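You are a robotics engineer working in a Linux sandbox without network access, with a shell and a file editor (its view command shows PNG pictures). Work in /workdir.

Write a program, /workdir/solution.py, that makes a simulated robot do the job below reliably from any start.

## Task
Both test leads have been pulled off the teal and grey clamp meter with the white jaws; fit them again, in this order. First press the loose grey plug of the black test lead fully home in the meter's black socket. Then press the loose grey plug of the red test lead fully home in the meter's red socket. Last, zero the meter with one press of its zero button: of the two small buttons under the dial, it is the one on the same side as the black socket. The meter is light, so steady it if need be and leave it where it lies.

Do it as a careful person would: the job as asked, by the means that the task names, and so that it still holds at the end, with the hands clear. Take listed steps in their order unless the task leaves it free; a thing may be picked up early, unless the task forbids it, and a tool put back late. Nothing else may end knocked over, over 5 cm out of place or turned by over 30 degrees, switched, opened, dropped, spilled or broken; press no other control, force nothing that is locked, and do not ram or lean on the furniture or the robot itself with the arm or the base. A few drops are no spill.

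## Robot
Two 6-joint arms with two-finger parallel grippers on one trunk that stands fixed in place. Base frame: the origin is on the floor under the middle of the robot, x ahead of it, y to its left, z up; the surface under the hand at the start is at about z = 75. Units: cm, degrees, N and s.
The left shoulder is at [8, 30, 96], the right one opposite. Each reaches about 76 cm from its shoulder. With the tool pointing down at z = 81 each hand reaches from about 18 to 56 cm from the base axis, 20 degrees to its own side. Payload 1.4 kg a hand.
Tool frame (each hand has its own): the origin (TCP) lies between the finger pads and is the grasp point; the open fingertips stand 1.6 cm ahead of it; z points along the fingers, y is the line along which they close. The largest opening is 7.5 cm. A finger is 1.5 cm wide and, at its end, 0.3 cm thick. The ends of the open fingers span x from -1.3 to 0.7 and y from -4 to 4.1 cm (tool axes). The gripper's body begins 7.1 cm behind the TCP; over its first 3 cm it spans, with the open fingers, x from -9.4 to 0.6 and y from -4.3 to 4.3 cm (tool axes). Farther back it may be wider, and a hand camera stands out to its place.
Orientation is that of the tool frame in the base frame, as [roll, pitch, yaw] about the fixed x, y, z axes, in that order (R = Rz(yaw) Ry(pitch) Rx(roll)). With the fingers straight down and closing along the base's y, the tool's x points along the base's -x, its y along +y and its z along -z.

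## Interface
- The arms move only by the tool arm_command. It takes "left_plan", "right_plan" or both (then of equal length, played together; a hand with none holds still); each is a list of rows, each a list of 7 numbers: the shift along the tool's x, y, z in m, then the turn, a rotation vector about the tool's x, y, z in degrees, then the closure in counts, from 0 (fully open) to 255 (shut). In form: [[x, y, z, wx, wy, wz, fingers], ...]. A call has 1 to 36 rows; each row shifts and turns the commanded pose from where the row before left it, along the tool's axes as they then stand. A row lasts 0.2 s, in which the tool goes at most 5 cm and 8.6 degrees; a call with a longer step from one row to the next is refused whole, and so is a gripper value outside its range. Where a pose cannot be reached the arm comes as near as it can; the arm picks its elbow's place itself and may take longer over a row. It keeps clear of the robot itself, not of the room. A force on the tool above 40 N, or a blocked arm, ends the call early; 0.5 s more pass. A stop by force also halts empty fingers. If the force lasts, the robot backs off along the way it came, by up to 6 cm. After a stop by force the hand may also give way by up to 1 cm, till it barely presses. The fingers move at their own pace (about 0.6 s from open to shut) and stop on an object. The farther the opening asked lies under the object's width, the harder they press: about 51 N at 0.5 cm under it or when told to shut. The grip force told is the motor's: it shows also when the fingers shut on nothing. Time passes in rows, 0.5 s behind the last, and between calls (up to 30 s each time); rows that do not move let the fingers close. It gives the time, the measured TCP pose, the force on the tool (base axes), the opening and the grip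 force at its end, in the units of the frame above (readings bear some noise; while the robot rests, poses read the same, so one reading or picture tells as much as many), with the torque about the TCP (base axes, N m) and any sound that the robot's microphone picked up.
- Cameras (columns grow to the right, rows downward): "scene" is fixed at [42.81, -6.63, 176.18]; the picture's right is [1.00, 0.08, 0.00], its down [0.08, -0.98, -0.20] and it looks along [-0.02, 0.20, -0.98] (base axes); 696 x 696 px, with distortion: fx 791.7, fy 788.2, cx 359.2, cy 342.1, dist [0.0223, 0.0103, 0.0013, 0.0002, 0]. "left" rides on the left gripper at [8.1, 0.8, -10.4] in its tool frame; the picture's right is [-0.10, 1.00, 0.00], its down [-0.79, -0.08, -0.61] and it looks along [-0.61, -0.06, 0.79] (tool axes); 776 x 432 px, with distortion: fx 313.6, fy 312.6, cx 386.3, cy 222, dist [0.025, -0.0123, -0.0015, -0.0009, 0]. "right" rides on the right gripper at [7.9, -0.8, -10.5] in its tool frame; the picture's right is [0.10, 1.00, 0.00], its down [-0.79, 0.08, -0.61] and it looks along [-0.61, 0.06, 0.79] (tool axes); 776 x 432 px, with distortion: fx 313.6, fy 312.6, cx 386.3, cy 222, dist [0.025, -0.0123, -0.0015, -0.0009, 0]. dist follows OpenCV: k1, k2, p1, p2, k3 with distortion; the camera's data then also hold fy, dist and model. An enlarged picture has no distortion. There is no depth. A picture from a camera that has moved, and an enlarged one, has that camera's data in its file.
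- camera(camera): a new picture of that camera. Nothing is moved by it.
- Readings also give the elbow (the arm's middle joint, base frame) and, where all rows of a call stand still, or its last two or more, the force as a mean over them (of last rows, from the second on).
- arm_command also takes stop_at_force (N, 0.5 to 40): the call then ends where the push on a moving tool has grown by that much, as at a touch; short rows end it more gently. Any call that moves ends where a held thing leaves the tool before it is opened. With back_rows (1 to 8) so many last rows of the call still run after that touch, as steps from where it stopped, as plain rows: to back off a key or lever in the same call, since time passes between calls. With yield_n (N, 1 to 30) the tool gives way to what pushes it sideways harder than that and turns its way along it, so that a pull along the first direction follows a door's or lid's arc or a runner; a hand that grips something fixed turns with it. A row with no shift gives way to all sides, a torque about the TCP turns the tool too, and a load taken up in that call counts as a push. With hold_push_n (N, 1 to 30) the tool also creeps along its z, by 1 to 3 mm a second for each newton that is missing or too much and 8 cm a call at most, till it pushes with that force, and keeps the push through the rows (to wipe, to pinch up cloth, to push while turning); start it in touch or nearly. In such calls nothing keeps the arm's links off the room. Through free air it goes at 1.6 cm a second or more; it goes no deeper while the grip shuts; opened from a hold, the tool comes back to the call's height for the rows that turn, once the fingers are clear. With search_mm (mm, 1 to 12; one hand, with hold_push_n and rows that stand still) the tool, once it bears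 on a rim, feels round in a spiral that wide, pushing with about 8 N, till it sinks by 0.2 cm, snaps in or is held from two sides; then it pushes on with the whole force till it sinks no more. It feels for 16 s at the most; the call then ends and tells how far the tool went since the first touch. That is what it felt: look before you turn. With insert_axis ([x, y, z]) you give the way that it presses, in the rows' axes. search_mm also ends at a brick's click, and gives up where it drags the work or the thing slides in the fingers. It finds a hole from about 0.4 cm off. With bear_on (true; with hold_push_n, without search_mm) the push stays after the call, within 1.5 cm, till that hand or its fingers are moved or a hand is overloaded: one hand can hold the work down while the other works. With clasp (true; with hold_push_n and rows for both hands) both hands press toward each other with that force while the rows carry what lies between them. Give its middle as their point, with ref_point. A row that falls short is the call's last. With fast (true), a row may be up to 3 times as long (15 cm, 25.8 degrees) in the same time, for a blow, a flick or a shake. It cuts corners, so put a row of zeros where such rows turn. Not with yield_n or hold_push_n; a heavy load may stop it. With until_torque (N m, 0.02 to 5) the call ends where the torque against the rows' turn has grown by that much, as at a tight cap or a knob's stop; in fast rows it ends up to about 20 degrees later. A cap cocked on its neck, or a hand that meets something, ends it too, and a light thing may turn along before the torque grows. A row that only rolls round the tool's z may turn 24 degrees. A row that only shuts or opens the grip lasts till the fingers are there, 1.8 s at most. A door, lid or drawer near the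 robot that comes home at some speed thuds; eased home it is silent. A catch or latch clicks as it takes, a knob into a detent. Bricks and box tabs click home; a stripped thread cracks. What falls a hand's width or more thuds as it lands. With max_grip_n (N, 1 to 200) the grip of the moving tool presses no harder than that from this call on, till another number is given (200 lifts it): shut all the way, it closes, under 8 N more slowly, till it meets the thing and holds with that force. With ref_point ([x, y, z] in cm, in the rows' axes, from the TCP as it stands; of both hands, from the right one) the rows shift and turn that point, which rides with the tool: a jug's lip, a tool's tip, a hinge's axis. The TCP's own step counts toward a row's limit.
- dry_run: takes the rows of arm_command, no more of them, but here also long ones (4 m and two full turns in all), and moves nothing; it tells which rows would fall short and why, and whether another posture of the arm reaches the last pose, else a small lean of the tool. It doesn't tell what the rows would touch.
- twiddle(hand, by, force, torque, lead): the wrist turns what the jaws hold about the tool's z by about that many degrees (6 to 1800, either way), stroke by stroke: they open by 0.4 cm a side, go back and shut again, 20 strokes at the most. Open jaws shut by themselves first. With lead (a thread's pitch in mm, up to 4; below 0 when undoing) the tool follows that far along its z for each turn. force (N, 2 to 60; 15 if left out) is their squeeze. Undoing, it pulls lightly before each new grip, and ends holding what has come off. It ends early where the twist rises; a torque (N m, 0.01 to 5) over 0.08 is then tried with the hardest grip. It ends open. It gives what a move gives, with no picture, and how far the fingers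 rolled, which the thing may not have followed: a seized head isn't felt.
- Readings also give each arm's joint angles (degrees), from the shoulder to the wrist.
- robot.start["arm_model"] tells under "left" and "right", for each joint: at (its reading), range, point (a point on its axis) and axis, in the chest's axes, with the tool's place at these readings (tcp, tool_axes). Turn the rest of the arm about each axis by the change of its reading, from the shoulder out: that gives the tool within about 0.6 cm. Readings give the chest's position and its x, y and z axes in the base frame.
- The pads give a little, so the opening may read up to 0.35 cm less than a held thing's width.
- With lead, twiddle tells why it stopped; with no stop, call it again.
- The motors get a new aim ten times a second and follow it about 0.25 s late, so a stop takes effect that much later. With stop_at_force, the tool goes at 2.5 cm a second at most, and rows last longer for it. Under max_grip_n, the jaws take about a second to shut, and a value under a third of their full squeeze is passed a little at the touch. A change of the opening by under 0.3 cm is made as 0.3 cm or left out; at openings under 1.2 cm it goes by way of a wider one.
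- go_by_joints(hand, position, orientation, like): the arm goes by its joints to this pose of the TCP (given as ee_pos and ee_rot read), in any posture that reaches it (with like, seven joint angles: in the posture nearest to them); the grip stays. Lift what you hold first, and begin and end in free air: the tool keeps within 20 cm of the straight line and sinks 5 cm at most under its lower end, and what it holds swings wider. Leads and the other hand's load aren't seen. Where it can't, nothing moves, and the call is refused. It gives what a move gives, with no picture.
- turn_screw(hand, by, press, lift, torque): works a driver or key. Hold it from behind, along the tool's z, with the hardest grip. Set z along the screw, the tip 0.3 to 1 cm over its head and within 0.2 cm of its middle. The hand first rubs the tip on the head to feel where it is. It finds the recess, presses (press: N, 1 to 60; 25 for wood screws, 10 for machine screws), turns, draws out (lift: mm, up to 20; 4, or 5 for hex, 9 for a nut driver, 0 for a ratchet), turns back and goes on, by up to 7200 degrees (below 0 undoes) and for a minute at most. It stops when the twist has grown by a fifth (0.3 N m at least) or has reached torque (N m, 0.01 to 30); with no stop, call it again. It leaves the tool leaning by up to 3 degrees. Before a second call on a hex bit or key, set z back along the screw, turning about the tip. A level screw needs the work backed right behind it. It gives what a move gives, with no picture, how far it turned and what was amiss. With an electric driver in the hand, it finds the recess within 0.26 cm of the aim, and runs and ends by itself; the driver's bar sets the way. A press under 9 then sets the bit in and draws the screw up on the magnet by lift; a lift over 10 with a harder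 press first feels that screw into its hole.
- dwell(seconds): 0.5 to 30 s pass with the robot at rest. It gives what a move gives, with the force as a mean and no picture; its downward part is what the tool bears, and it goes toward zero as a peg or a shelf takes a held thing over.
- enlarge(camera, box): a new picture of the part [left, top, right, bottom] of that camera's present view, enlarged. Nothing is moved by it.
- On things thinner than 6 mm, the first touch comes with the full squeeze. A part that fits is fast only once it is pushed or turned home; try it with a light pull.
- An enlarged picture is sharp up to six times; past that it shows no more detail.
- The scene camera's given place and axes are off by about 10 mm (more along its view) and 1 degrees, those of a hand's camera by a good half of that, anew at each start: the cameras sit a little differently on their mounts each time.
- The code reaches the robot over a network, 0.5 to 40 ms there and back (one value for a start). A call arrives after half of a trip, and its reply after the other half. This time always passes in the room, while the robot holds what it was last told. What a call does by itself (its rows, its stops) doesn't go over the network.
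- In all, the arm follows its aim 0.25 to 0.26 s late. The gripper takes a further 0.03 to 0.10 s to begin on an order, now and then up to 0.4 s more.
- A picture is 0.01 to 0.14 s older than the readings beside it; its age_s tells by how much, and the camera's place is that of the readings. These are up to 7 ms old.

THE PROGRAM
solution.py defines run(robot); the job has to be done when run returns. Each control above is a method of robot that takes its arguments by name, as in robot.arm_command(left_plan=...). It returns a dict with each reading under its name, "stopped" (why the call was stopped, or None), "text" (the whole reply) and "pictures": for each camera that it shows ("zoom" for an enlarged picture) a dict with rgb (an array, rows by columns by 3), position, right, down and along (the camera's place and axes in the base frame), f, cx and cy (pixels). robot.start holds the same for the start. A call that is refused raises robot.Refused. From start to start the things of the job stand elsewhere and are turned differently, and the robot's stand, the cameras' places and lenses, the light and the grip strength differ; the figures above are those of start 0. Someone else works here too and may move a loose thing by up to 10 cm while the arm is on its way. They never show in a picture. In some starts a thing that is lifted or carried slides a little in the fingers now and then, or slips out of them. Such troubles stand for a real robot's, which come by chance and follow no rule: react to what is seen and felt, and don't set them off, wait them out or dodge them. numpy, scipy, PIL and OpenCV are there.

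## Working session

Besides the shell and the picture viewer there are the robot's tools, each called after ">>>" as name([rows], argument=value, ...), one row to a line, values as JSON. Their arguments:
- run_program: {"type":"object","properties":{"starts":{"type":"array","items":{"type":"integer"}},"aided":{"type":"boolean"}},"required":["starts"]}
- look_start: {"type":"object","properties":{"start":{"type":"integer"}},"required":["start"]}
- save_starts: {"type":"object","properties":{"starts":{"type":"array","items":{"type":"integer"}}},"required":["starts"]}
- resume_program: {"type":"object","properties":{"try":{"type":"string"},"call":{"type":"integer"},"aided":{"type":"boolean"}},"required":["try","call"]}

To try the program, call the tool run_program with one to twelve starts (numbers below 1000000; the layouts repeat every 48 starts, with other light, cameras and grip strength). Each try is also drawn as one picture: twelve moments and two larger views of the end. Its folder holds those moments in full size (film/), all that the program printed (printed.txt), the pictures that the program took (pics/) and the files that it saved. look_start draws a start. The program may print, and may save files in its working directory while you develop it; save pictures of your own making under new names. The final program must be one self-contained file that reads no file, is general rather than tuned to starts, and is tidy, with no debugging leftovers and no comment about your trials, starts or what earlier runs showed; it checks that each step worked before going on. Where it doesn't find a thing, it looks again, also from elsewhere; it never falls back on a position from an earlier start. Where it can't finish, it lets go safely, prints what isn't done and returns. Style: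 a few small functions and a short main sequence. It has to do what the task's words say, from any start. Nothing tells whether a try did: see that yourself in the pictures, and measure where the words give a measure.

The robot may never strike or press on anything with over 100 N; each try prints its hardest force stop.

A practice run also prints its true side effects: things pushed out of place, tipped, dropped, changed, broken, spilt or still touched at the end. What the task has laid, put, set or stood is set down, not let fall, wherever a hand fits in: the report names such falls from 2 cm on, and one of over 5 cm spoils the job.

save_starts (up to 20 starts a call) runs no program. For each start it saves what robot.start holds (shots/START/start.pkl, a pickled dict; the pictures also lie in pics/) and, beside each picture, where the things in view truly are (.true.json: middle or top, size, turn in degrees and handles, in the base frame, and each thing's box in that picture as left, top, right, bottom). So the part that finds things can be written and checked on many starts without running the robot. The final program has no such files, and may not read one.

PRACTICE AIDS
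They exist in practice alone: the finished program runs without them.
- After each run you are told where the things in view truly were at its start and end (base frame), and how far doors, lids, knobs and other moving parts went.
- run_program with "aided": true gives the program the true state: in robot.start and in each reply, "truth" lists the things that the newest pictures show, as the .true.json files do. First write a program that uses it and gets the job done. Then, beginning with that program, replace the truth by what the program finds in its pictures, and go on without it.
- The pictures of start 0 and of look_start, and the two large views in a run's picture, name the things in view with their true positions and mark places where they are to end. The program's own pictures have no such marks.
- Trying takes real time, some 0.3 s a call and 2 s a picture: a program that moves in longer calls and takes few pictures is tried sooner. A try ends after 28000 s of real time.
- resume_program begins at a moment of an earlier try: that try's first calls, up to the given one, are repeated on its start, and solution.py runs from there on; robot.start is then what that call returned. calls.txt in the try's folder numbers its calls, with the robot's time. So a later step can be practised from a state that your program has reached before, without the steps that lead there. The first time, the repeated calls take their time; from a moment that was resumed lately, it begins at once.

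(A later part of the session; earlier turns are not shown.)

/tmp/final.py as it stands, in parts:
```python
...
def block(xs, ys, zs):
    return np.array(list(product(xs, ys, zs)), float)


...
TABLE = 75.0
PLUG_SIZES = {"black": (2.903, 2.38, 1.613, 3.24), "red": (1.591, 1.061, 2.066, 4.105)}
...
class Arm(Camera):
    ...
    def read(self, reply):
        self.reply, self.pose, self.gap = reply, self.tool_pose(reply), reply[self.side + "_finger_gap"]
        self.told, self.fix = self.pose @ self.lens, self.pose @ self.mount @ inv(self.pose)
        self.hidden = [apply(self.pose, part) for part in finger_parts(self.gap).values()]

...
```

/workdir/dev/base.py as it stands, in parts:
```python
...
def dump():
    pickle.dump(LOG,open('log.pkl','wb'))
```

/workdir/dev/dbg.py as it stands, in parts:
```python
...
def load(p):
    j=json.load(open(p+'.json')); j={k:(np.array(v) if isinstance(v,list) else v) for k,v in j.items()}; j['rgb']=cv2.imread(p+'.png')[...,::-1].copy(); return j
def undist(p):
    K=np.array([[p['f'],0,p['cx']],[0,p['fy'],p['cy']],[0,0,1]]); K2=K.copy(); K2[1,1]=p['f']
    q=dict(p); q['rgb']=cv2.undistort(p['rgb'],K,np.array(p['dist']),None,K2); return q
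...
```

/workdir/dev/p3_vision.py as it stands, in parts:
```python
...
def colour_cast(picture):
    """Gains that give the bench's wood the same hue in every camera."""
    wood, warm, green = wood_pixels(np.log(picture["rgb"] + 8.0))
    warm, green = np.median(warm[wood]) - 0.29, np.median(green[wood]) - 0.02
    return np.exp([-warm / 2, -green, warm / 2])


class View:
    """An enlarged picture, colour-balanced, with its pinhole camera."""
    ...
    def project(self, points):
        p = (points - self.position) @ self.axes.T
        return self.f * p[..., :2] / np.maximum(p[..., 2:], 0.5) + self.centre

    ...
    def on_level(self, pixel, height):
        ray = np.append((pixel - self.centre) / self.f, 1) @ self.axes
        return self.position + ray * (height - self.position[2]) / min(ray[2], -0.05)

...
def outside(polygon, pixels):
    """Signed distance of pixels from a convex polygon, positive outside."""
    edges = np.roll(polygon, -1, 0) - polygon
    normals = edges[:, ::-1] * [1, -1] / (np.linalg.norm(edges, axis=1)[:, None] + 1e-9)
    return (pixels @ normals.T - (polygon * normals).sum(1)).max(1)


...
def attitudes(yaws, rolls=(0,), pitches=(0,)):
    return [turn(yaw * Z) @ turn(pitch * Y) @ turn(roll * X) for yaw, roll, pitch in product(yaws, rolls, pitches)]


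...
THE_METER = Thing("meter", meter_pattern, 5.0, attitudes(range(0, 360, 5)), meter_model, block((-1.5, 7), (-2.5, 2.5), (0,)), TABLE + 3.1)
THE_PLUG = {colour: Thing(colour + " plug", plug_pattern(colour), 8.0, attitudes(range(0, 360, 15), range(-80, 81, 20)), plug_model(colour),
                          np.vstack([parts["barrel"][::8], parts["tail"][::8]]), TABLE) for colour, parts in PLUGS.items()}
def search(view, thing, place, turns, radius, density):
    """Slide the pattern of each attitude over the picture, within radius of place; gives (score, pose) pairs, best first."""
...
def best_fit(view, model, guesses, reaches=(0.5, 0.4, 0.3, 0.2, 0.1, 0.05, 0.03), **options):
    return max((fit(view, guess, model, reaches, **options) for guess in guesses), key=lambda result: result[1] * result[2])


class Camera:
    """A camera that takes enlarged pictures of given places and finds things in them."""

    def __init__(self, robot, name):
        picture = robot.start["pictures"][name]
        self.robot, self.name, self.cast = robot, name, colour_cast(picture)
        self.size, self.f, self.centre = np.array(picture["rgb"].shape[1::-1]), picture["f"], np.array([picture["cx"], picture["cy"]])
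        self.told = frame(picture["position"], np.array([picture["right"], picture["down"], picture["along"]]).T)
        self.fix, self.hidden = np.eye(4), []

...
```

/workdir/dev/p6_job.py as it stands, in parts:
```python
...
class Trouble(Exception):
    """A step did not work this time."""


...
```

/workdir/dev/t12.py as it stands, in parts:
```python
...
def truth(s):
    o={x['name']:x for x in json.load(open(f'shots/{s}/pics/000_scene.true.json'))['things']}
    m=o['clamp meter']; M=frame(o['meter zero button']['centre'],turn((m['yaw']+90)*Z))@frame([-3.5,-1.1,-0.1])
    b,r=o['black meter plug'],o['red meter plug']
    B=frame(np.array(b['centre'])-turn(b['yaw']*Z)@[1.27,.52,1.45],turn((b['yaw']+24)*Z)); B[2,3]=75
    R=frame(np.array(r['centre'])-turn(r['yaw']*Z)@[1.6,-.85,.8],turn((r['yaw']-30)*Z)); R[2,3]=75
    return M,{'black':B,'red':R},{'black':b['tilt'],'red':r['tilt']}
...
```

View /workdir/viz/a.png

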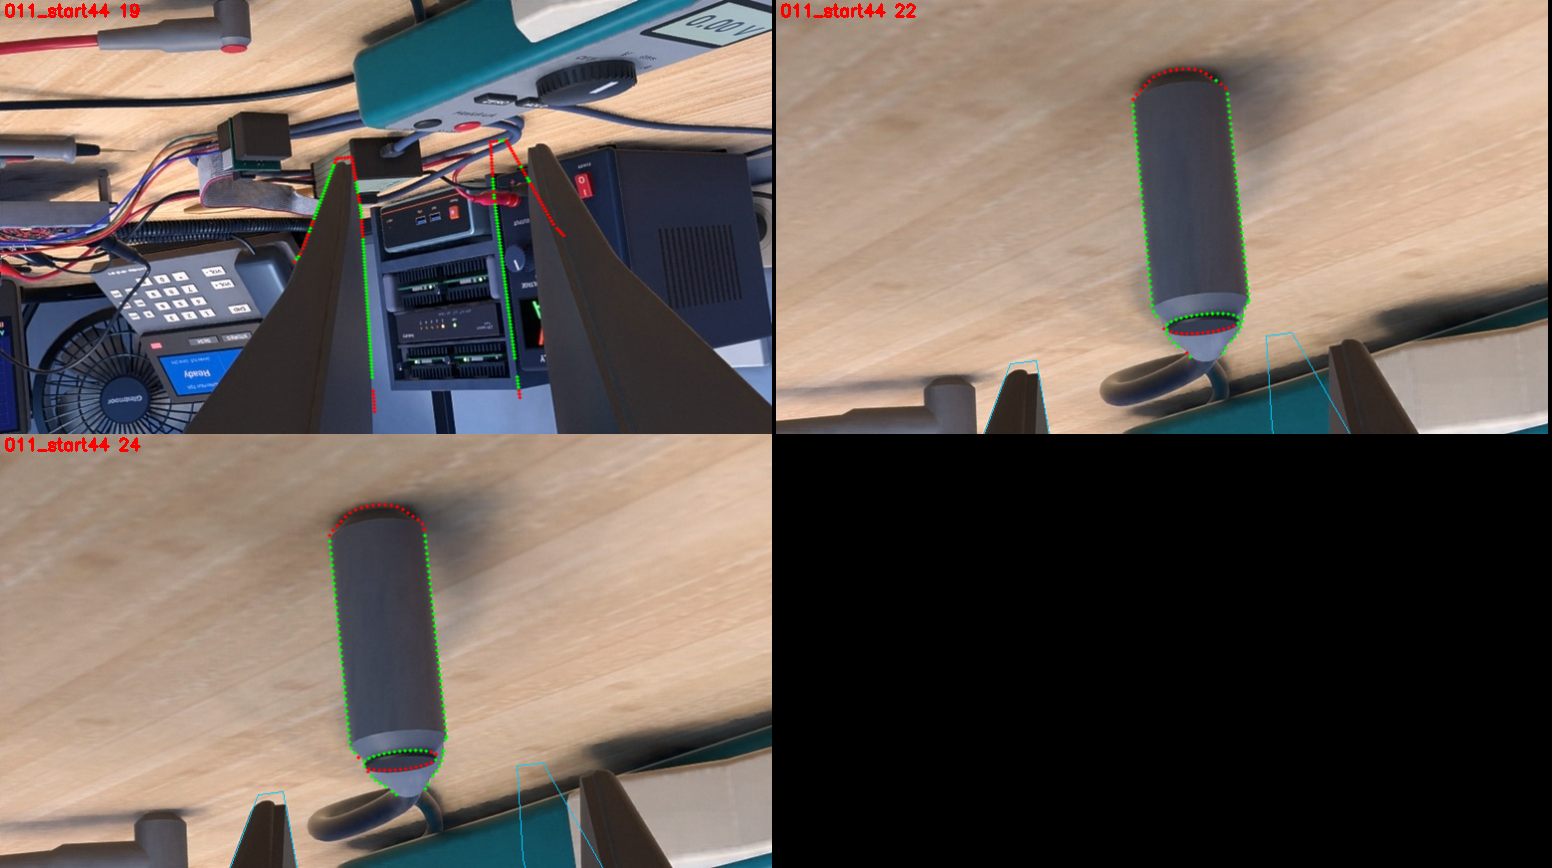

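```bash
cd /workdir; mkdir -p dev/v1; cp dev/p[1-6]_*.py dev/hook.py dev/v1/; cat > dev/p1_geom.py <<'EOF'
"""Fits both test leads to the clamp meter, black before red, and then presses its zero button."""
from itertools import product
from typing import Callable, NamedTuple

import cv2
import numpy as np
from scipy.optimize import least_squares, nnls
from scipy.spatial.transform import Rotation

X, Y, Z = np.eye(3)
inv, norm = np.linalg.inv, np.linalg.norm


class Trouble(Exception):
    """A step did not work this time."""


def need(value, trouble):
    if value is None or isinstance(value, (bool, np.bool_)) and not value:
        raise Trouble(trouble)
    return value


# ---------------------------------------------------------------- geometry (cm, degrees; poses may come in stacks)

def unit(v):
    return v / norm(v, axis=-1, keepdims=True)


def turn(vector):
    return Rotation.from_rotvec(np.reshape(vector, (-1, 3)), degrees=True).as_matrix().reshape(*np.shape(vector), 3)


def spin(degrees, axis):
    return turn(np.multiply.outer(degrees, axis))


def turn_of(R):
    return Rotation.from_matrix(R).as_rotvec(degrees=True)


def frame(origin=(0, 0, 0), R=np.eye(3)):
    T = np.zeros((*np.broadcast_shapes(np.shape(origin)[:-1], R.shape[:-2]), 4, 4))
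    T[..., :3, :3], T[..., :3, 3], T[..., 3, 3] = R, origin, 1
    return T


def apply(T, points):
    origin = T[..., :3, 3] if np.ndim(points) == 1 else T[..., None, :3, 3]
    return np.asarray(points, float) @ T[..., :3, :3].swapaxes(-1, -2) + origin


def shifted(T, by):
    return frame(T[..., :3, 3] + by, T[..., :3, :3])


def angle(a, b):
    return np.degrees(np.arccos(np.clip((unit(a) * unit(b)).sum(-1), -1, 1)))


def degrees_between(A, B):
    return np.degrees(np.arccos(np.clip(((A * B)[..., :3, :3].sum((-1, -2)) - 1) / 2, -1, 1)))


def bearing(v):
    return np.degrees(np.arctan2(v[..., 1], v[..., 0]))


def ramp(value, zero, one):
    return np.clip((value - zero) / (one - zero), 0, 1)


def grid(*axes):
    """Every combination of the values, one array for each axis."""
    return np.array(list(product(*axes)), float).T

EOF
python - <<'EOF'
p='/workdir/dev/p3_vision.py'; s=open(p).read()
s=s.replace("np.linalg.norm","norm")
s=s.replace('''class Camera:
    """A camera''','''def trace_lead(view, colour, plug, step=0.7, length=42):
    """Follow a lead from its plug for as long as it shows; gives its points on the bench."""
    r, g, _ = np.moveaxis(np.log(view.rgb), -1, 0)
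    plane, scale = (-r if colour == "black" else r - g).astype(np.float32), view.scale(plug[:3, 3])
    neck, end = view.project(apply(plug, block((0, PLUG_SIZES[colour][3]), (0,), (PLUG_SIZES[colour][1],))))
    paths, headings, scores = end[None, None], np.radians([bearing(end - neck)]), np.zeros(1)
    best, bends = (0, paths[0]), np.radians(np.arange(-24, 25, 6))
    for _ in range(int(length / step)):
        parents, bend = np.repeat(np.arange(len(scores)), len(bends)), np.tile(bends, len(scores))
        headings = headings[parents] + bend
        ahead = np.column_stack([np.cos(headings), np.sin(headings)]) * scale
        tips = paths[parents, -1] + step * ahead
        across = (tips[:, None] + np.array([-0.45, 0, 0.45])[:, None] * (ahead[:, None, ::-1] * [1, -1])).astype(np.float32)
        left, middle, right = cv2.remap(plane, across[..., 0], across[..., 1], cv2.INTER_LINEAR, borderMode=cv2.BORDER_REPLICATE).T
        scores = scores[parents] + ramp(middle - np.maximum(left, right), 0.05, 0.45) - 0.35 - 2 * bend ** 2
        order = np.argsort(-scores)
        cells = np.round(np.column_stack([tips / scale / 0.15, headings / 0.2]))[order]
        keep = order[np.sort(np.unique(cells, axis=0, return_index=True)[1])[:150]]
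        paths, headings, scores = np.concatenate([paths[parents[keep]], tips[keep, None]], 1), headings[keep], scores[keep]
        best = max(best, (scores[0], paths[0]), key=lambda pair: pair[0])
    return np.array([view.on_level(pixel, TABLE) for pixel in best[1]])


class Camera:
    """A camera''')
open(p,'w').write(s)
EOF
cat dev/t13.py; cat > dev/t17.py <<'EOF'
# offline: scene poses (meter, plugs) at 1x for all layouts -> dev/scene.pkl
exec(open('/workdir/dev/t12.py').read().split("if __name__")[0])
out={}
for s in range(int(sys.argv[1]),48,2):
    p=undist(load(f'/workdir/shots/{s}/pics/000_scene')); k=2
    q=dict(p); q['rgb']=cv2.resize(p['rgb'],None,fx=k,fy=k,interpolation=cv2.INTER_CUBIC); q['f']=p['f']*k; q['cx']=(p['cx']+.5)*k-.5; q['cy']=(p['cy']+.5)*k-.5
    v=View(q,colour_cast(p),np.eye(4)); M,P,T=truth(s); o={}
    c=search(v,THE_METER,M[:3,3],[M[:3,:3]@R for R in attitudes(range(-8,9,4),(0,),(0,))],4,5)
    o['meter']=best_fit(v,meter_model,[c[0][1]],slack=(3,3,.1,1,1,30))[0]; sh=o['meter'][:3,3]-M[:3,3]; sh[2]=0
    for col in P:
        c=search(v,THE_PLUG[col],P[col][:3,3]+sh,THE_PLUG[col].attitudes,2.2,8)
        o[col]=c[0][1]
    out[s]=(q,colour_cast(p),o)
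pickle.dump(out,open(f'/workdir/dev/scene{sys.argv[1]}.pkl','wb'))
EOF
(python dev/t17.py 0 & python dev/t17.py 1; wait) 2>&1 | tail -5
```

```text
import sys; argv=sys.argv; sys.argv=argv[:1]
exec(open('/workdir/dev/t12.py').read())
for s in range(int(argv[1]),48,2):
    M,P,T=truth(s); pic=undist(load(f'shots/{s}/pics/000_scene')); v=View(pic,colour_cast(pic),np.eye(4)); line=f'{s:2d}'; t0=time.time()
    for c in P:
        r=sorted([x for cell in block((31,55),(-24,0,24),(75,)) for x in search(v,THE_PLUG[c],cell,THE_PLUG[c].attitudes[::2],12.5,5.6)],key=lambda x:-x[0])
        d=np.array([np.linalg.norm(p[:2,3]-P[c][:2,3]) for _,p in r]); sc=np.array([x for x,_ in r]); tried=[]
        for (x,p),e in zip(r,d):
            if e<4.5: break
            if all(np.linalg.norm(p[:3,3]-q)>3 for q in tried): tried.append(p[:3,3])
        line+=f' | {c[0]} t{T[c]:2d} {sc[d<4.5].max(initial=0):.2f} {sc[d>=4.5].max(initial=0):.2f} r{len(tried)}'
    print(line,f'{time.time()-t0:.0f}s',flush=True)
```

```bash
cd /workdir; ls dev dev/v1 runs | head -150; wc -l dev/p*.py dev/hook.py; cat dev/build.sh; cat dev/p1_geom.py
```

```text
dev:
base.py
build.sh
dbg.py
e1.py
e2.py
e3.py
e4.py
e5.py
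e6.py
e7.py
ecommon.py
hook.py
old_p2_shapes.py
old_p3_vision.py
p1_geom.py
p2_shapes.py
p3_vision.py
p4_arm.py
p5_plan.py
p6_job.py
scene0.pkl
scene1.pkl
sheet.py
show.py
t1.py
t10.py
t11.py
t12.py
t13.py
t14.py
t15.py
t16.py
t17.py
t2.py
t3.py
t4.py
t5.py
t6.py
t7.py
t8.py
t9.py
tab.py
v1

dev/v1:
hook.py
p1_geom.py
p2_shapes.py
p3_vision.py
p4_arm.py
p5_plan.py
p6_job.py

runs:
004_start0
005_start0
006_start4
007_start23
008_start4
009_start4
009_start8
009_start9
010_start13
010_start14
010_start29
010_start3
010_start30
010_start4
011_start13
011_start17
011_start2
011_start22
011_start27
011_start28
011_start41
011_start44
   76 dev/p1_geom.py
   55 dev/p2_shapes.py
  359 dev/p3_vision.py
  151 dev/p4_arm.py
  112 dev/p5_plan.py
  201 dev/p6_job.py
   56 dev/hook.py
 1010 total
cd /workdir; cat dev/p[1-6]_*.py > /tmp/final.py; if [ "$1" = final ]; then cp /tmp/final.py solution.py; else cat /tmp/final.py dev/hook.py $1 > solution.py; fi; python3 -c "exec(open('solution.py').read())" && wc -l solution.py
"""Fits both test leads to the clamp meter, black before red, and then presses its zero button."""
from itertools import product
from typing import Callable, NamedTuple

import cv2
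import numpy as np
from scipy.optimize import least_squares, nnls
from scipy.spatial.transform import Rotation

X, Y, Z = np.eye(3)
inv, norm = np.linalg.inv, np.linalg.norm


class Trouble(Exception):
    """A step did not work this time."""


def need(value, trouble):
    if value is None or isinstance(value, (bool, np.bool_)) and not value:
        raise Trouble(trouble)
    return value


# ---------------------------------------------------------------- geometry (cm, degrees; poses may come in stacks)

def unit(v):
    return v / norm(v, axis=-1, keepdims=True)


def turn(vector):
    return Rotation.from_rotvec(np.reshape(vector, (-1, 3)), degrees=True).as_matrix().reshape(*np.shape(vector), 3)


def spin(degrees, axis):
    return turn(np.multiply.outer(degrees, axis))


def turn_of(R):
    return Rotation.from_matrix(R).as_rotvec(degrees=True)


def frame(origin=(0, 0, 0), R=np.eye(3)):
    T = np.zeros((*np.broadcast_shapes(np.shape(origin)[:-1], R.shape[:-2]), 4, 4))
    T[..., :3, :3], T[..., :3, 3], T[..., 3, 3] = R, origin, 1
    return T


def apply(T, points):
    origin = T[..., :3, 3] if np.ndim(points) == 1 else T[..., None, :3, 3]
    return np.asarray(points, float) @ T[..., :3, :3].swapaxes(-1, -2) + origin


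def shifted(T, by):
    return frame(T[..., :3, 3] + by, T[..., :3, :3])


def angle(a, b):
    return np.degrees(np.arccos(np.clip((unit(a) * unit(b)).sum(-1), -1, 1)))


def degrees_between(A, B):
    return np.degrees(np.arccos(np.clip(((A * B)[..., :3, :3].sum((-1, -2)) - 1) / 2, -1, 1)))


def bearing(v):
    return np.degrees(np.arctan2(v[..., 1], v[..., 0]))


def ramp(value, zero, one):
    return np.clip((value - zero) / (one - zero), 0, 1)


def grid(*axes):
    """Every combination of the values, one array for each axis."""
    return np.array(list(product(*axes)), float).T
```

```bash
cd /workdir; cat dev/p2*.py
```

```text
# ---------------------------------------------------------------- shapes, as sets of convex parts

def rings(profile, axis=Z, origin=(0, 0, 0)):
    """A turned part from (place along the axis, radius) pairs."""
    a = np.linspace(0, 2 * np.pi, 32, endpoint=False)[:, None]
    circle = np.cos(a) * Y + np.sin(a) * np.cross(axis, Y)
    return np.vstack([origin + s * axis + r * circle for s, r in profile])


def block(xs, ys, zs):
    return np.array(list(product(xs, ys, zs)), float)


def plug_parts(height, tail_height, neck, length):
    """Origin under the barrel, z up the barrel, x along the tail."""
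    up = tail_height * Z
    return {"barrel": rings([(0, 0.35), (0.2, 0.55), (height - 0.229, 0.55), (height - 0.023, 0.416)]),
            "cap": rings([(height - 0.023, 0.416), (height, 0.416)]),
            "neck": rings([(0, 0.513), (neck, 0.513), (neck + 0.218, 0.394)], X, up),
            "tail": rings([(neck + 0.218, 0.394), (length, 0.295)], X, up),
            "lead": rings([(length, 0.18), (length + 0.7, 0.18)], X, up)}


def finger_parts(gap):
    """Both fingers in the tool frame: the slim end of each, and its thick root."""
    def section(side, z, front, thickness):
        pad, rear = gap / 2 + 0.015 * (1.45 - z), -0.57 - 0.79 * (1.45 - z)
        return [(front, side * pad, z), (front, side * (pad + thickness), z), (rear, side * pad, z), (rear, side * (pad + 0.3), z)]

    parts = {}
    for side in (-1, 1):
        kink = section(side, -1.264, 0.705, 0.726)
        parts["end", side] = np.array(section(side, 1.45, 0.69, 0.288) + kink)
        parts["root", side] = np.array(kink + section(side, -3.15, 0.79, 1.392))
    return parts


TABLE = 75.0
PLUG_SIZES = {"black": (2.903, 2.38, 1.613, 3.24), "red": (1.591, 1.061, 2.066, 4.105)}
BODY = ("barrel", "neck", "tail")
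PLUGS = {colour: plug_parts(*sizes) for colour, sizes in PLUG_SIZES.items()}

# The meter's origin is on its face between the sockets, with x toward the jaws and z out of the face.
SOCKETS = {"black": 0.99 * Y, "red": -1.21 * Y}
SEATED = 0.2
ZERO = np.array([3.5, 1.1, 0.146])
METER = {**{colour: rings([(0, 0.54), (0.08, 0.54)], Z, place) for colour, place in SOCKETS.items()},
         "zero": block((3.15, 3.85), (0.305, 1.895), (0, 0.146)),
         "hold": block((3.15, 3.85), (-1.895, -0.305), (0, 0.146)),
         "dial": rings([(0, 1.627), (0.55, 1.627)], Z, 6.5 * X),
         "bezel": block((9.96, 13.05), (-2.4, 2.4), (0, 0.05)),
         "screen": block((10.3, 12.705), (-2.056, 2.056), (0.05,)),
         "panel": np.vstack([block((x,), (-y, y), (-0.155, 0)) for x, y in ((-1.26, 2.16), (4.09, 2.487), (13.5, 2.62))])}
```

```bash
cd /workdir; cat dev/p3*.py
```

```text
# ---------------------------------------------------------------- pictures

def wood_pixels(log):
    warm, green = log[..., 0] - log[..., 2], log[..., 1] - (log[..., 0] + log[..., 2]) / 2
    return (warm > 0.12) & (warm < 0.75) & (abs(green) < 0.12) & (log[..., 1] > 4.3), warm, green


def colour_cast(picture):
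    """Gains that give the bench's wood the same hue in every camera."""
    wood, warm, green = wood_pixels(np.log(picture["rgb"] + 8.0))
    warm, green = np.median(warm[wood]) - 0.29, np.median(green[wood]) - 0.02
    return np.exp([-warm / 2, -green, warm / 2])


class View:
    """An enlarged picture, colour-balanced, with its pinhole camera."""

    def __init__(self, picture, cast, fix):
        self.axes = np.array([picture["right"], picture["down"], picture["along"]]) @ fix[:3, :3].T
        self.position = apply(fix, picture["position"])
        self.f, self.centre = picture["f"], np.array([picture["cx"], picture["cy"]])
        rgb = cv2.GaussianBlur(((picture["rgb"] + 8.0) * cast).astype(np.float32), (0, 0), 0.8)
        wood = wood_pixels(np.log(rgb[::3, ::3]))[0]
        self.rgb = rgb / (np.median(rgb[::3, ::3, 1][wood]) if wood.mean() > 0.05 else 170)
        self.size = np.array(rgb.shape[1::-1])
        self.hidden = []

    def project(self, points):
        p = (points - self.position) @ self.axes.T
        return self.f * p[..., :2] / np.maximum(p[..., 2:], 0.5) + self.centre

    def scale(self, point):
        """Pixels per cm at a point."""
        return self.f / max((point - self.position) @ self.axes[2], 0.5)

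    def on_level(self, pixel, height):
        ray = np.append((pixel - self.centre) / self.f, 1) @ self.axes
        return self.position + ray * (height - self.position[2]) / min(ray[2], -0.05)

    def sample(self, pixels):
        pixels = pixels.astype(np.float32)
        return cv2.remap(self.rgb, pixels[..., 0], pixels[..., 1], cv2.INTER_LINEAR, borderMode=cv2.BORDER_REPLICATE)

    def hull(self, pose, part):
        """Outline of a convex part: its vertex numbers and their pixels."""
        pixels = self.project(apply(pose, part))
        order = cv2.convexHull(pixels.astype(np.float32), returnPoints=False)[:, 0]
        return order, pixels[order]

    def hide(self, pose, parts):
        self.hidden += [self.hull(pose, part)[1] for part in parts]


def colours(rgb):
    """How much each pixel looks grey, red, dark, teal and wooden, from 0 to 1."""
    r, g, b = np.moveaxis(np.log(rgb), -1, 0)
    warm, green = r - b, g - (r + b) / 2
    plain = ramp(warm, 0.12, 0.0) * ramp(warm, -0.75, -0.55) * ramp(abs(green), 0.16, 0.10)
    return {"grey": plain * ramp(g, -1.25, -0.9),
            "red": ramp(r - g, 0.25, 0.45),
            "black": ramp(np.maximum(r, g), -0.55, -0.95) * ramp(g - r, 0.55, 0.35),
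            "teal": ramp(g - r, 0.3, 0.55) * ramp(b - g, 0.4, 0.25),
            "wood": ramp(warm, 0.05, 0.17) * ramp(r - g, 0.4, 0.28) * ramp(g, -0.9, -0.6)}


def outside(polygon, pixels):
    """Signed distance of pixels from a convex polygon, positive outside."""
    edges = np.roll(polygon, -1, 0) - polygon
    normals = edges[:, ::-1] * [1, -1] / (norm(edges, axis=1)[:, None] + 1e-9)
    return (pixels @ normals.T - (polygon * normals).sum(1)).max(1)


def outline(view, pose, parts, name, step, covers=()):
    """Samples along the visible outline of one part: model points and outward normals in the picture."""
    order, polygon = view.hull(pose, parts[name])
    edges = np.roll(polygon, -1, 0) - polygon
    lengths = norm(edges, axis=1)
    ends = np.cumsum(lengths)
    scale = view.scale(apply(pose, parts[name].mean(0)))
    along = np.arange(step * scale / 2, ends[-1], step * scale)[:2000]
    k = np.searchsorted(ends, along)
    share = (1 - (ends[k] - along) / lengths[k])[:, None]
    points = parts[name][order[k]] * (1 - share) + parts[name][np.roll(order, -1)[k]] * share
    pixels = view.project(apply(pose, points))
    seen = ((pixels > 4) & (pixels < view.size - 5)).all(1)
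    for cover in covers:
        seen &= outside(view.hull(pose, parts[cover])[1], pixels) > 0.02 * scale
    for cover in view.hidden:
        seen &= outside(cover, pixels) > 0.06 * scale
    return points[seen], (edges[k][:, ::-1] * [1, -1] / lengths[k, None])[seen]


def find_edges(view, pixels, normals, reach, rate):
    """Along each normal, the offset of the best edge within reach, and how good it is."""
    offsets = np.arange(-np.ceil(reach) - 4, np.ceil(reach) + 5)
    strip = view.sample(pixels[:, None] + offsets[:, None] * normals[:, None])
    inner, outer = strip[:, :-6], strip[:, 6:]
    slope = norm(strip[:, 4:-2] - strip[:, 2:-4], axis=-1)
    peak = np.zeros(slope.shape, bool)
    peak[:, 1:-1] = (slope[:, 1:-1] >= slope[:, :-2]) & (slope[:, 1:-1] > slope[:, 2:])
    worth = peak * rate(inner, outer) * slope / (slope + 0.12)
    k = (worth * np.exp(-0.5 * (offsets[3:-3] / reach) ** 2)).argmax(1).clip(1, slope.shape[1] - 2)
    rows = np.arange(len(k))
    before, at, after = slope[rows, k - 1], slope[rows, k], slope[rows, k + 1]
    return offsets[3:-3][k] + np.clip((after - before) / (4 * at - 2 * before - 2 * after + 1e-6), -0.5, 0.5), worth[rows, k]


def match(view, pose, model, reach):
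    """Model outline points, their normals, the edges found for them and the weights of these."""
    found = []
    for points, normals, rate in model(view, pose):
        if len(points):
            pixels = view.project(apply(pose, points))
            offsets, worth = find_edges(view, pixels, normals, reach, rate)
            found.append((points, normals, pixels + offsets[:, None] * normals, ramp(worth, 0.05, 0.3)))
    return [np.concatenate(column) for column in zip(*found)] if found else None


def fit(view, pose, model, reaches, slack=(3, 3, 3, 30, 30, 30), prior=None):
    """Pull a model onto the picture's edges; gives the pose, the share of its outline found, and the count."""
    prior = pose if prior is None else prior
    scale = view.scale(pose[:3, 3])
    for reach in reaches:
        reach = max(reach * scale, 2.5)
        found = match(view, pose, model, reach)
        if found is None or found[3].sum() < 8:
            return pose, 0.0, 0
        points, normals, edges, weights = found

        def moved(step):
            return pose @ frame(step[:3], turn(step[3:]))

        def misses(T):
            return ((view.project(apply(T, points)) - edges) * normals).sum(1)

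        def residuals(step):
            T = moved(step)
            drift = inv(prior) @ T
            miss = misses(T) / max(reach / 5, 0.6)
            return np.concatenate([np.sqrt(weights * np.log1p(miss ** 2)) * np.sign(miss),
                                   np.append(drift[:3, 3], turn_of(drift[:3, :3])) / slack])

        pose = moved(least_squares(residuals, np.zeros(6), method="lm", x_scale=[1, 1, 1, 20, 20, 20], max_nfev=60).x)
    good = weights * (abs(misses(pose)) < max(1.2, 0.02 * scale))
    return pose, good.mean(), good.sum()


def contrast(channels, sign):
    """Rates edges that get brighter (sign 1) or darker (sign -1) toward the outside."""
    def rate(inner, outer):
        return ramp(sign * np.log(outer[..., channels].mean(-1) / inner[..., channels].mean(-1)), 0.05, 0.3)
    return rate


def plug_model(colour):
    parts = PLUGS[colour]

    def body_edge(inner, outer):
        return colours(inner)["grey"] * (1 - 0.5 * colours(outer)["grey"])

    def cap_edge(inner, outer):
        return contrast([1], 1)(inner, outer) * (1 - 0.7 * colours(inner)["grey"] * colours(outer)["grey"] * ramp(inner[..., 1], 0.5, 0.8))

    def model(view, pose):
        for name in BODY:
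            yield *outline(view, pose, parts, name, 0.07, [n for n in parts if n != name]), body_edge
        if angle(pose[:3, 2], view.position - apply(pose, parts["cap"].mean(0))) < 82:
            yield *outline(view, pose, parts, "cap", 0.06), cap_edge
    return model


def meter_model(view, pose):
    def on_panel(inner, outer):
        return contrast([1, 2], 1)(inner, outer) * colours(outer)["grey"]

    def panel_edge(inner, outer):
        return colours(inner)["grey"] * contrast([0], -1)(inner, outer) * ramp(np.log(outer[..., 1] / outer[..., 0]), 0.1, 0.3)

    for name in ("black", "red", "zero", "hold"):
        yield *outline(view, pose, METER, name, 0.08, ["dial"]), on_panel
    yield *outline(view, pose, METER, "dial", 0.3), on_panel
    yield *outline(view, pose, METER, "bezel", 0.3, ["dial"]), on_panel
    yield *outline(view, pose, METER, "screen", 0.3, ["dial"]), contrast([1], -1)
    points, normals = outline(view, pose, METER, "panel", 0.15, ["dial", "zero", "hold"])
    keep = (points[:, 0] < 9.5) & ((points[:, 0] > -0.9) | (abs(points[:, 1]) < 1.8))
    yield points[keep], normals[keep], panel_edge


def finger_model(gap):
    parts = finger_parts(gap)

    def edge(inner, outer):
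        return np.maximum(contrast([0], 1)(inner, outer), contrast([2], 1)(inner, outer)) * ramp(inner.max(-1), 0.75, 0.55)

    def model(view, pose):
        for name in parts:
            points, normals = outline(view, pose, parts, name, 0.06, [n for n in parts if n != name])
            keep = points[:, 2] > -1.6
            yield points[keep], normals[keep], edge
    return model


def stencils(view, pose, parts, density, extent):
    """A function that draws the mask of some parts, with density pixels per cm, centred on the pose's origin."""
    half, k = int(extent * density), density / view.scale(pose[:3, 3])
    polygons = {name: (view.hull(pose, part)[1] - view.project(pose[:3, 3])) * k + half for name, part in parts.items()}

    def mask(*names, grow=0):
        drawn = np.zeros((2 * half + 1, 2 * half + 1), np.uint8)
        for name in names:
            cv2.fillConvexPoly(drawn, np.round(polygons[name] * 16).astype(np.int32), 1, shift=4)
        return cv2.dilate(drawn, np.ones((3, 3), np.uint8), iterations=round(grow * density)).astype(np.float32)
    return mask


def spread(mask, least=1):
    return mask / max(mask.sum(), least)


def plug_pattern(colour):
    def pattern(view, pose, density):
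        mask = stencils(view, pose, PLUGS[colour], density, 5.5)
        cap = mask("cap") * (angle(pose[:3, 2], view.position - pose[:3, 3]) < 82)
        body, lead = spread(mask(*BODY) * (1 - cap)), mask("lead") * (1 - mask(*BODY))
        around = spread(mask(*BODY, grow=0.4) * (1 - mask(*PLUGS[colour])))
        return {"grey": 0.7 * body - 0.5 * around, "wood": 0.5 * around - 0.4 * body,
                colour: 0.3 * spread(cap, density ** 2 / 5) + 0.3 * spread(lead, density ** 2 / 8) - 0.5 * body}
    return pattern


def meter_pattern(view, pose, density):
    mask = stencils(view, pose, dict(METER, case=block((-2.2, 12), (-3, 3), (0,))), density, 15)
    dark = mask("black", "zero", "hold", "dial")
    face = spread(mask("panel") * (1 - dark) * (1 - mask("red", "bezel")))
    return {"grey": 0.4 * face - 0.2 * spread(dark), "teal": 0.4 * spread(mask("case") * (1 - mask("panel"))) - 0.4 * face,
            "red": 0.3 * spread(mask("red")) - 0.3 * face, "black": 0.15 * spread(mask("black")) + 0.15 * spread(mask("dial")) - 0.3 * face}


def attitudes(yaws, rolls=(0,), pitches=(0,)):
    return [turn(yaw * Z) @ turn(pitch * Y) @ turn(roll * X) for yaw, roll, pitch in product(yaws, rolls, pitches)]


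class Thing(NamedTuple):
    """How a thing is recognised: a coarse colour pattern finds it, an outline model gives its pose."""
    name: str
    pattern: Callable
    density: float
    attitudes: list
    model: Callable
    corners: np.ndarray
    height: float


THE_METER = Thing("meter", meter_pattern, 5.0, attitudes(range(0, 360, 5)), meter_model, block((-1.5, 7), (-2.5, 2.5), (0,)), TABLE + 3.1)
THE_PLUG = {colour: Thing(colour + " plug", plug_pattern(colour), 8.0, attitudes(range(0, 360, 15), range(-80, 81, 20)), plug_model(colour),
                          np.vstack([parts["barrel"][::8], parts["tail"][::8]]), TABLE) for colour, parts in PLUGS.items()}


def search(view, thing, place, turns, radius, density):
    """Slide the pattern of each attitude over the picture, within radius of place; gives (score, pose) pairs, best first."""
    k = density / view.scale(place)
    planes = colours(view.rgb)
    for plane, polygon in product(planes.values(), view.hidden):
        cv2.fillConvexPoly(plane, np.round(polygon).astype(np.int32), 0)
    planes = {name: cv2.resize(plane, None, fx=k, fy=k, interpolation=cv2.INTER_AREA) for name, plane in planes.items()}
    reach, found = int(radius * density), []
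    corner = np.round((view.project(place) + 0.5) * k - 0.5) - reach
    for R in turns:
        kernels = thing.pattern(view, frame(place, R), density)
        pad = len(kernels["grey"]) // 2
        window = np.float32([[1, 0, pad - corner[0]], [0, 1, pad - corner[1]]])
        area = cv2.warpAffine(np.dstack([planes[name] for name in kernels]), window, (2 * (reach + pad) + 1,) * 2)
        scores = cv2.matchTemplate(area, np.dstack(list(kernels.values())).astype(np.float32), cv2.TM_CCORR)
        for _ in range(2):
            _, score, _, spot = cv2.minMaxLoc(scores)
            found.append((score, frame(view.on_level((corner + spot + 0.5) / k - 0.5, place[2]), R)))
            cv2.circle(scores, spot, int(3 * density), -1, -1)
    return sorted(found, key=lambda pair: -pair[0])


def best_fit(view, model, guesses, reaches=(0.5, 0.4, 0.3, 0.2, 0.1, 0.05, 0.03), **options):
    return max((fit(view, guess, model, reaches, **options) for guess in guesses), key=lambda result: result[1] * result[2])


def trace_lead(view, colour, plug, step=0.7, length=42):
    """Follow a lead from its plug for as long as it shows; gives its points on the bench."""
    r, g, _ = np.moveaxis(np.log(view.rgb), -1, 0)
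    plane, scale = (-r if colour == "black" else r - g).astype(np.float32), view.scale(plug[:3, 3])
    neck, end = view.project(apply(plug, block((0, PLUG_SIZES[colour][3]), (0,), (PLUG_SIZES[colour][1],))))
    paths, headings, scores = end[None, None], np.radians([bearing(end - neck)]), np.zeros(1)
    best, bends = (0, paths[0]), np.radians(np.arange(-24, 25, 6))
    for _ in range(int(length / step)):
        parents, bend = np.repeat(np.arange(len(scores)), len(bends)), np.tile(bends, len(scores))
        headings = headings[parents] + bend
        ahead = np.column_stack([np.cos(headings), np.sin(headings)]) * scale
        tips = paths[parents, -1] + step * ahead
        across = (tips[:, None] + np.array([-0.45, 0, 0.45])[:, None] * (ahead[:, None, ::-1] * [1, -1])).astype(np.float32)
        left, middle, right = cv2.remap(plane, across[..., 0], across[..., 1], cv2.INTER_LINEAR, borderMode=cv2.BORDER_REPLICATE).T
        scores = scores[parents] + ramp(middle - np.maximum(left, right), 0.05, 0.45) - 0.35 - 2 * bend ** 2
        order = np.argsort(-scores)
        cells = np.round(np.column_stack([tips / scale / 0.15, headings / 0.2]))[order]
        keep = order[np.sort(np.unique(cells, axis=0, return_index=True)[1])[:150]]
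        paths, headings, scores = np.concatenate([paths[parents[keep]], tips[keep, None]], 1), headings[keep], scores[keep]
        best = max(best, (scores[0], paths[0]), key=lambda pair: pair[0])
    return np.array([view.on_level(pixel, TABLE) for pixel in best[1]])


class Camera:
    """A camera that takes enlarged pictures of given places and finds things in them."""

    def __init__(self, robot, name):
        picture = robot.start["pictures"][name]
        self.robot, self.name, self.cast = robot, name, colour_cast(picture)
        self.size, self.f, self.centre = np.array(picture["rgb"].shape[1::-1]), picture["f"], np.array([picture["cx"], picture["cy"]])
        self.told = frame(picture["position"], np.array([picture["right"], picture["down"], picture["along"]]).T)
        self.fix, self.hidden = np.eye(4), []

    def look(self, points, margin):
        local = apply(inv(self.fix @ self.told), points)
        depth = np.maximum(local[:, 2:], 3)
        pixels, margin = self.f * local[:, :2] / depth + self.centre, margin * self.f / np.median(depth)
        low, high = pixels.min(0) - margin, pixels.max(0) + margin
        half = self.size / 2 * np.clip(((high - low) / self.size).max(), 1 / 6, 1)
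        middle = np.clip((low + high) / 2, half, self.size - half)
        reply = self.robot.enlarge(camera=self.name, box=[int(round(v)) for v in (*(middle - half), *(middle + half))])
        view = View(reply["pictures"]["zoom"], self.cast, self.fix)
        view.hide(np.eye(4), self.hidden)
        return view

    def recognise(self, thing, guess, radius, covers=()):
        """The thing's pose if it lies within radius of the guess, else None."""
        view = self.look(apply(guess, thing.corners), radius)
        view.hide(np.eye(4), covers)
        turns = [guess[:3, :3] @ R for R in attitudes(range(-12, 13, 4))] if thing is THE_METER else [guess[:3, :3]] + thing.attitudes
        found = [pose for _, pose in search(view, thing, guess[:3, 3], turns, radius, thing.density)[:5]]
        pose, share, count = best_fit(view, thing.model, [guess, frame(found[0][:3, 3], guess[:3, :3])] + found)
        return pose if share > 0.6 and count > 40 else None

    def follow(self, thing, guess, covers=()):
        """The pose of a thing that is known to within a few millimetres, or None."""
        view = self.look(apply(guess, thing.corners), 0.8)
        view.hide(np.eye(4), covers)
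        pose, share, count = best_fit(view, thing.model, [guess])
        return pose if share > 0.75 and count > 40 else self.recognise(thing, guess, 3.5, covers)

    def hunt(self, thing, radius):
        """Go over the bench cell by cell, then look closely at the likeliest places; gives the thing's pose or None."""
        found, tried = [], []
        for cell in block(np.arange(19 + radius, 66, 2 * radius), np.arange(-36 + radius, 36, 2 * radius), (thing.height,)):
            view = self.look(cell + block((-radius, radius), (-radius, radius), (0,)), 3)
            found += search(view, thing, cell, thing.attitudes[::2], radius + 0.5, 0.7 * thing.density)
        for _, guess in sorted(found, key=lambda pair: -pair[0]):
            if len(tried) < 10 and all(norm(guess[:3, 3] - place) > 3 for place in tried):
                tried.append(guess[:3, 3])
                pose = self.recognise(thing, guess, 2.5)
                if pose is not None:
                    return pose
        return None
```

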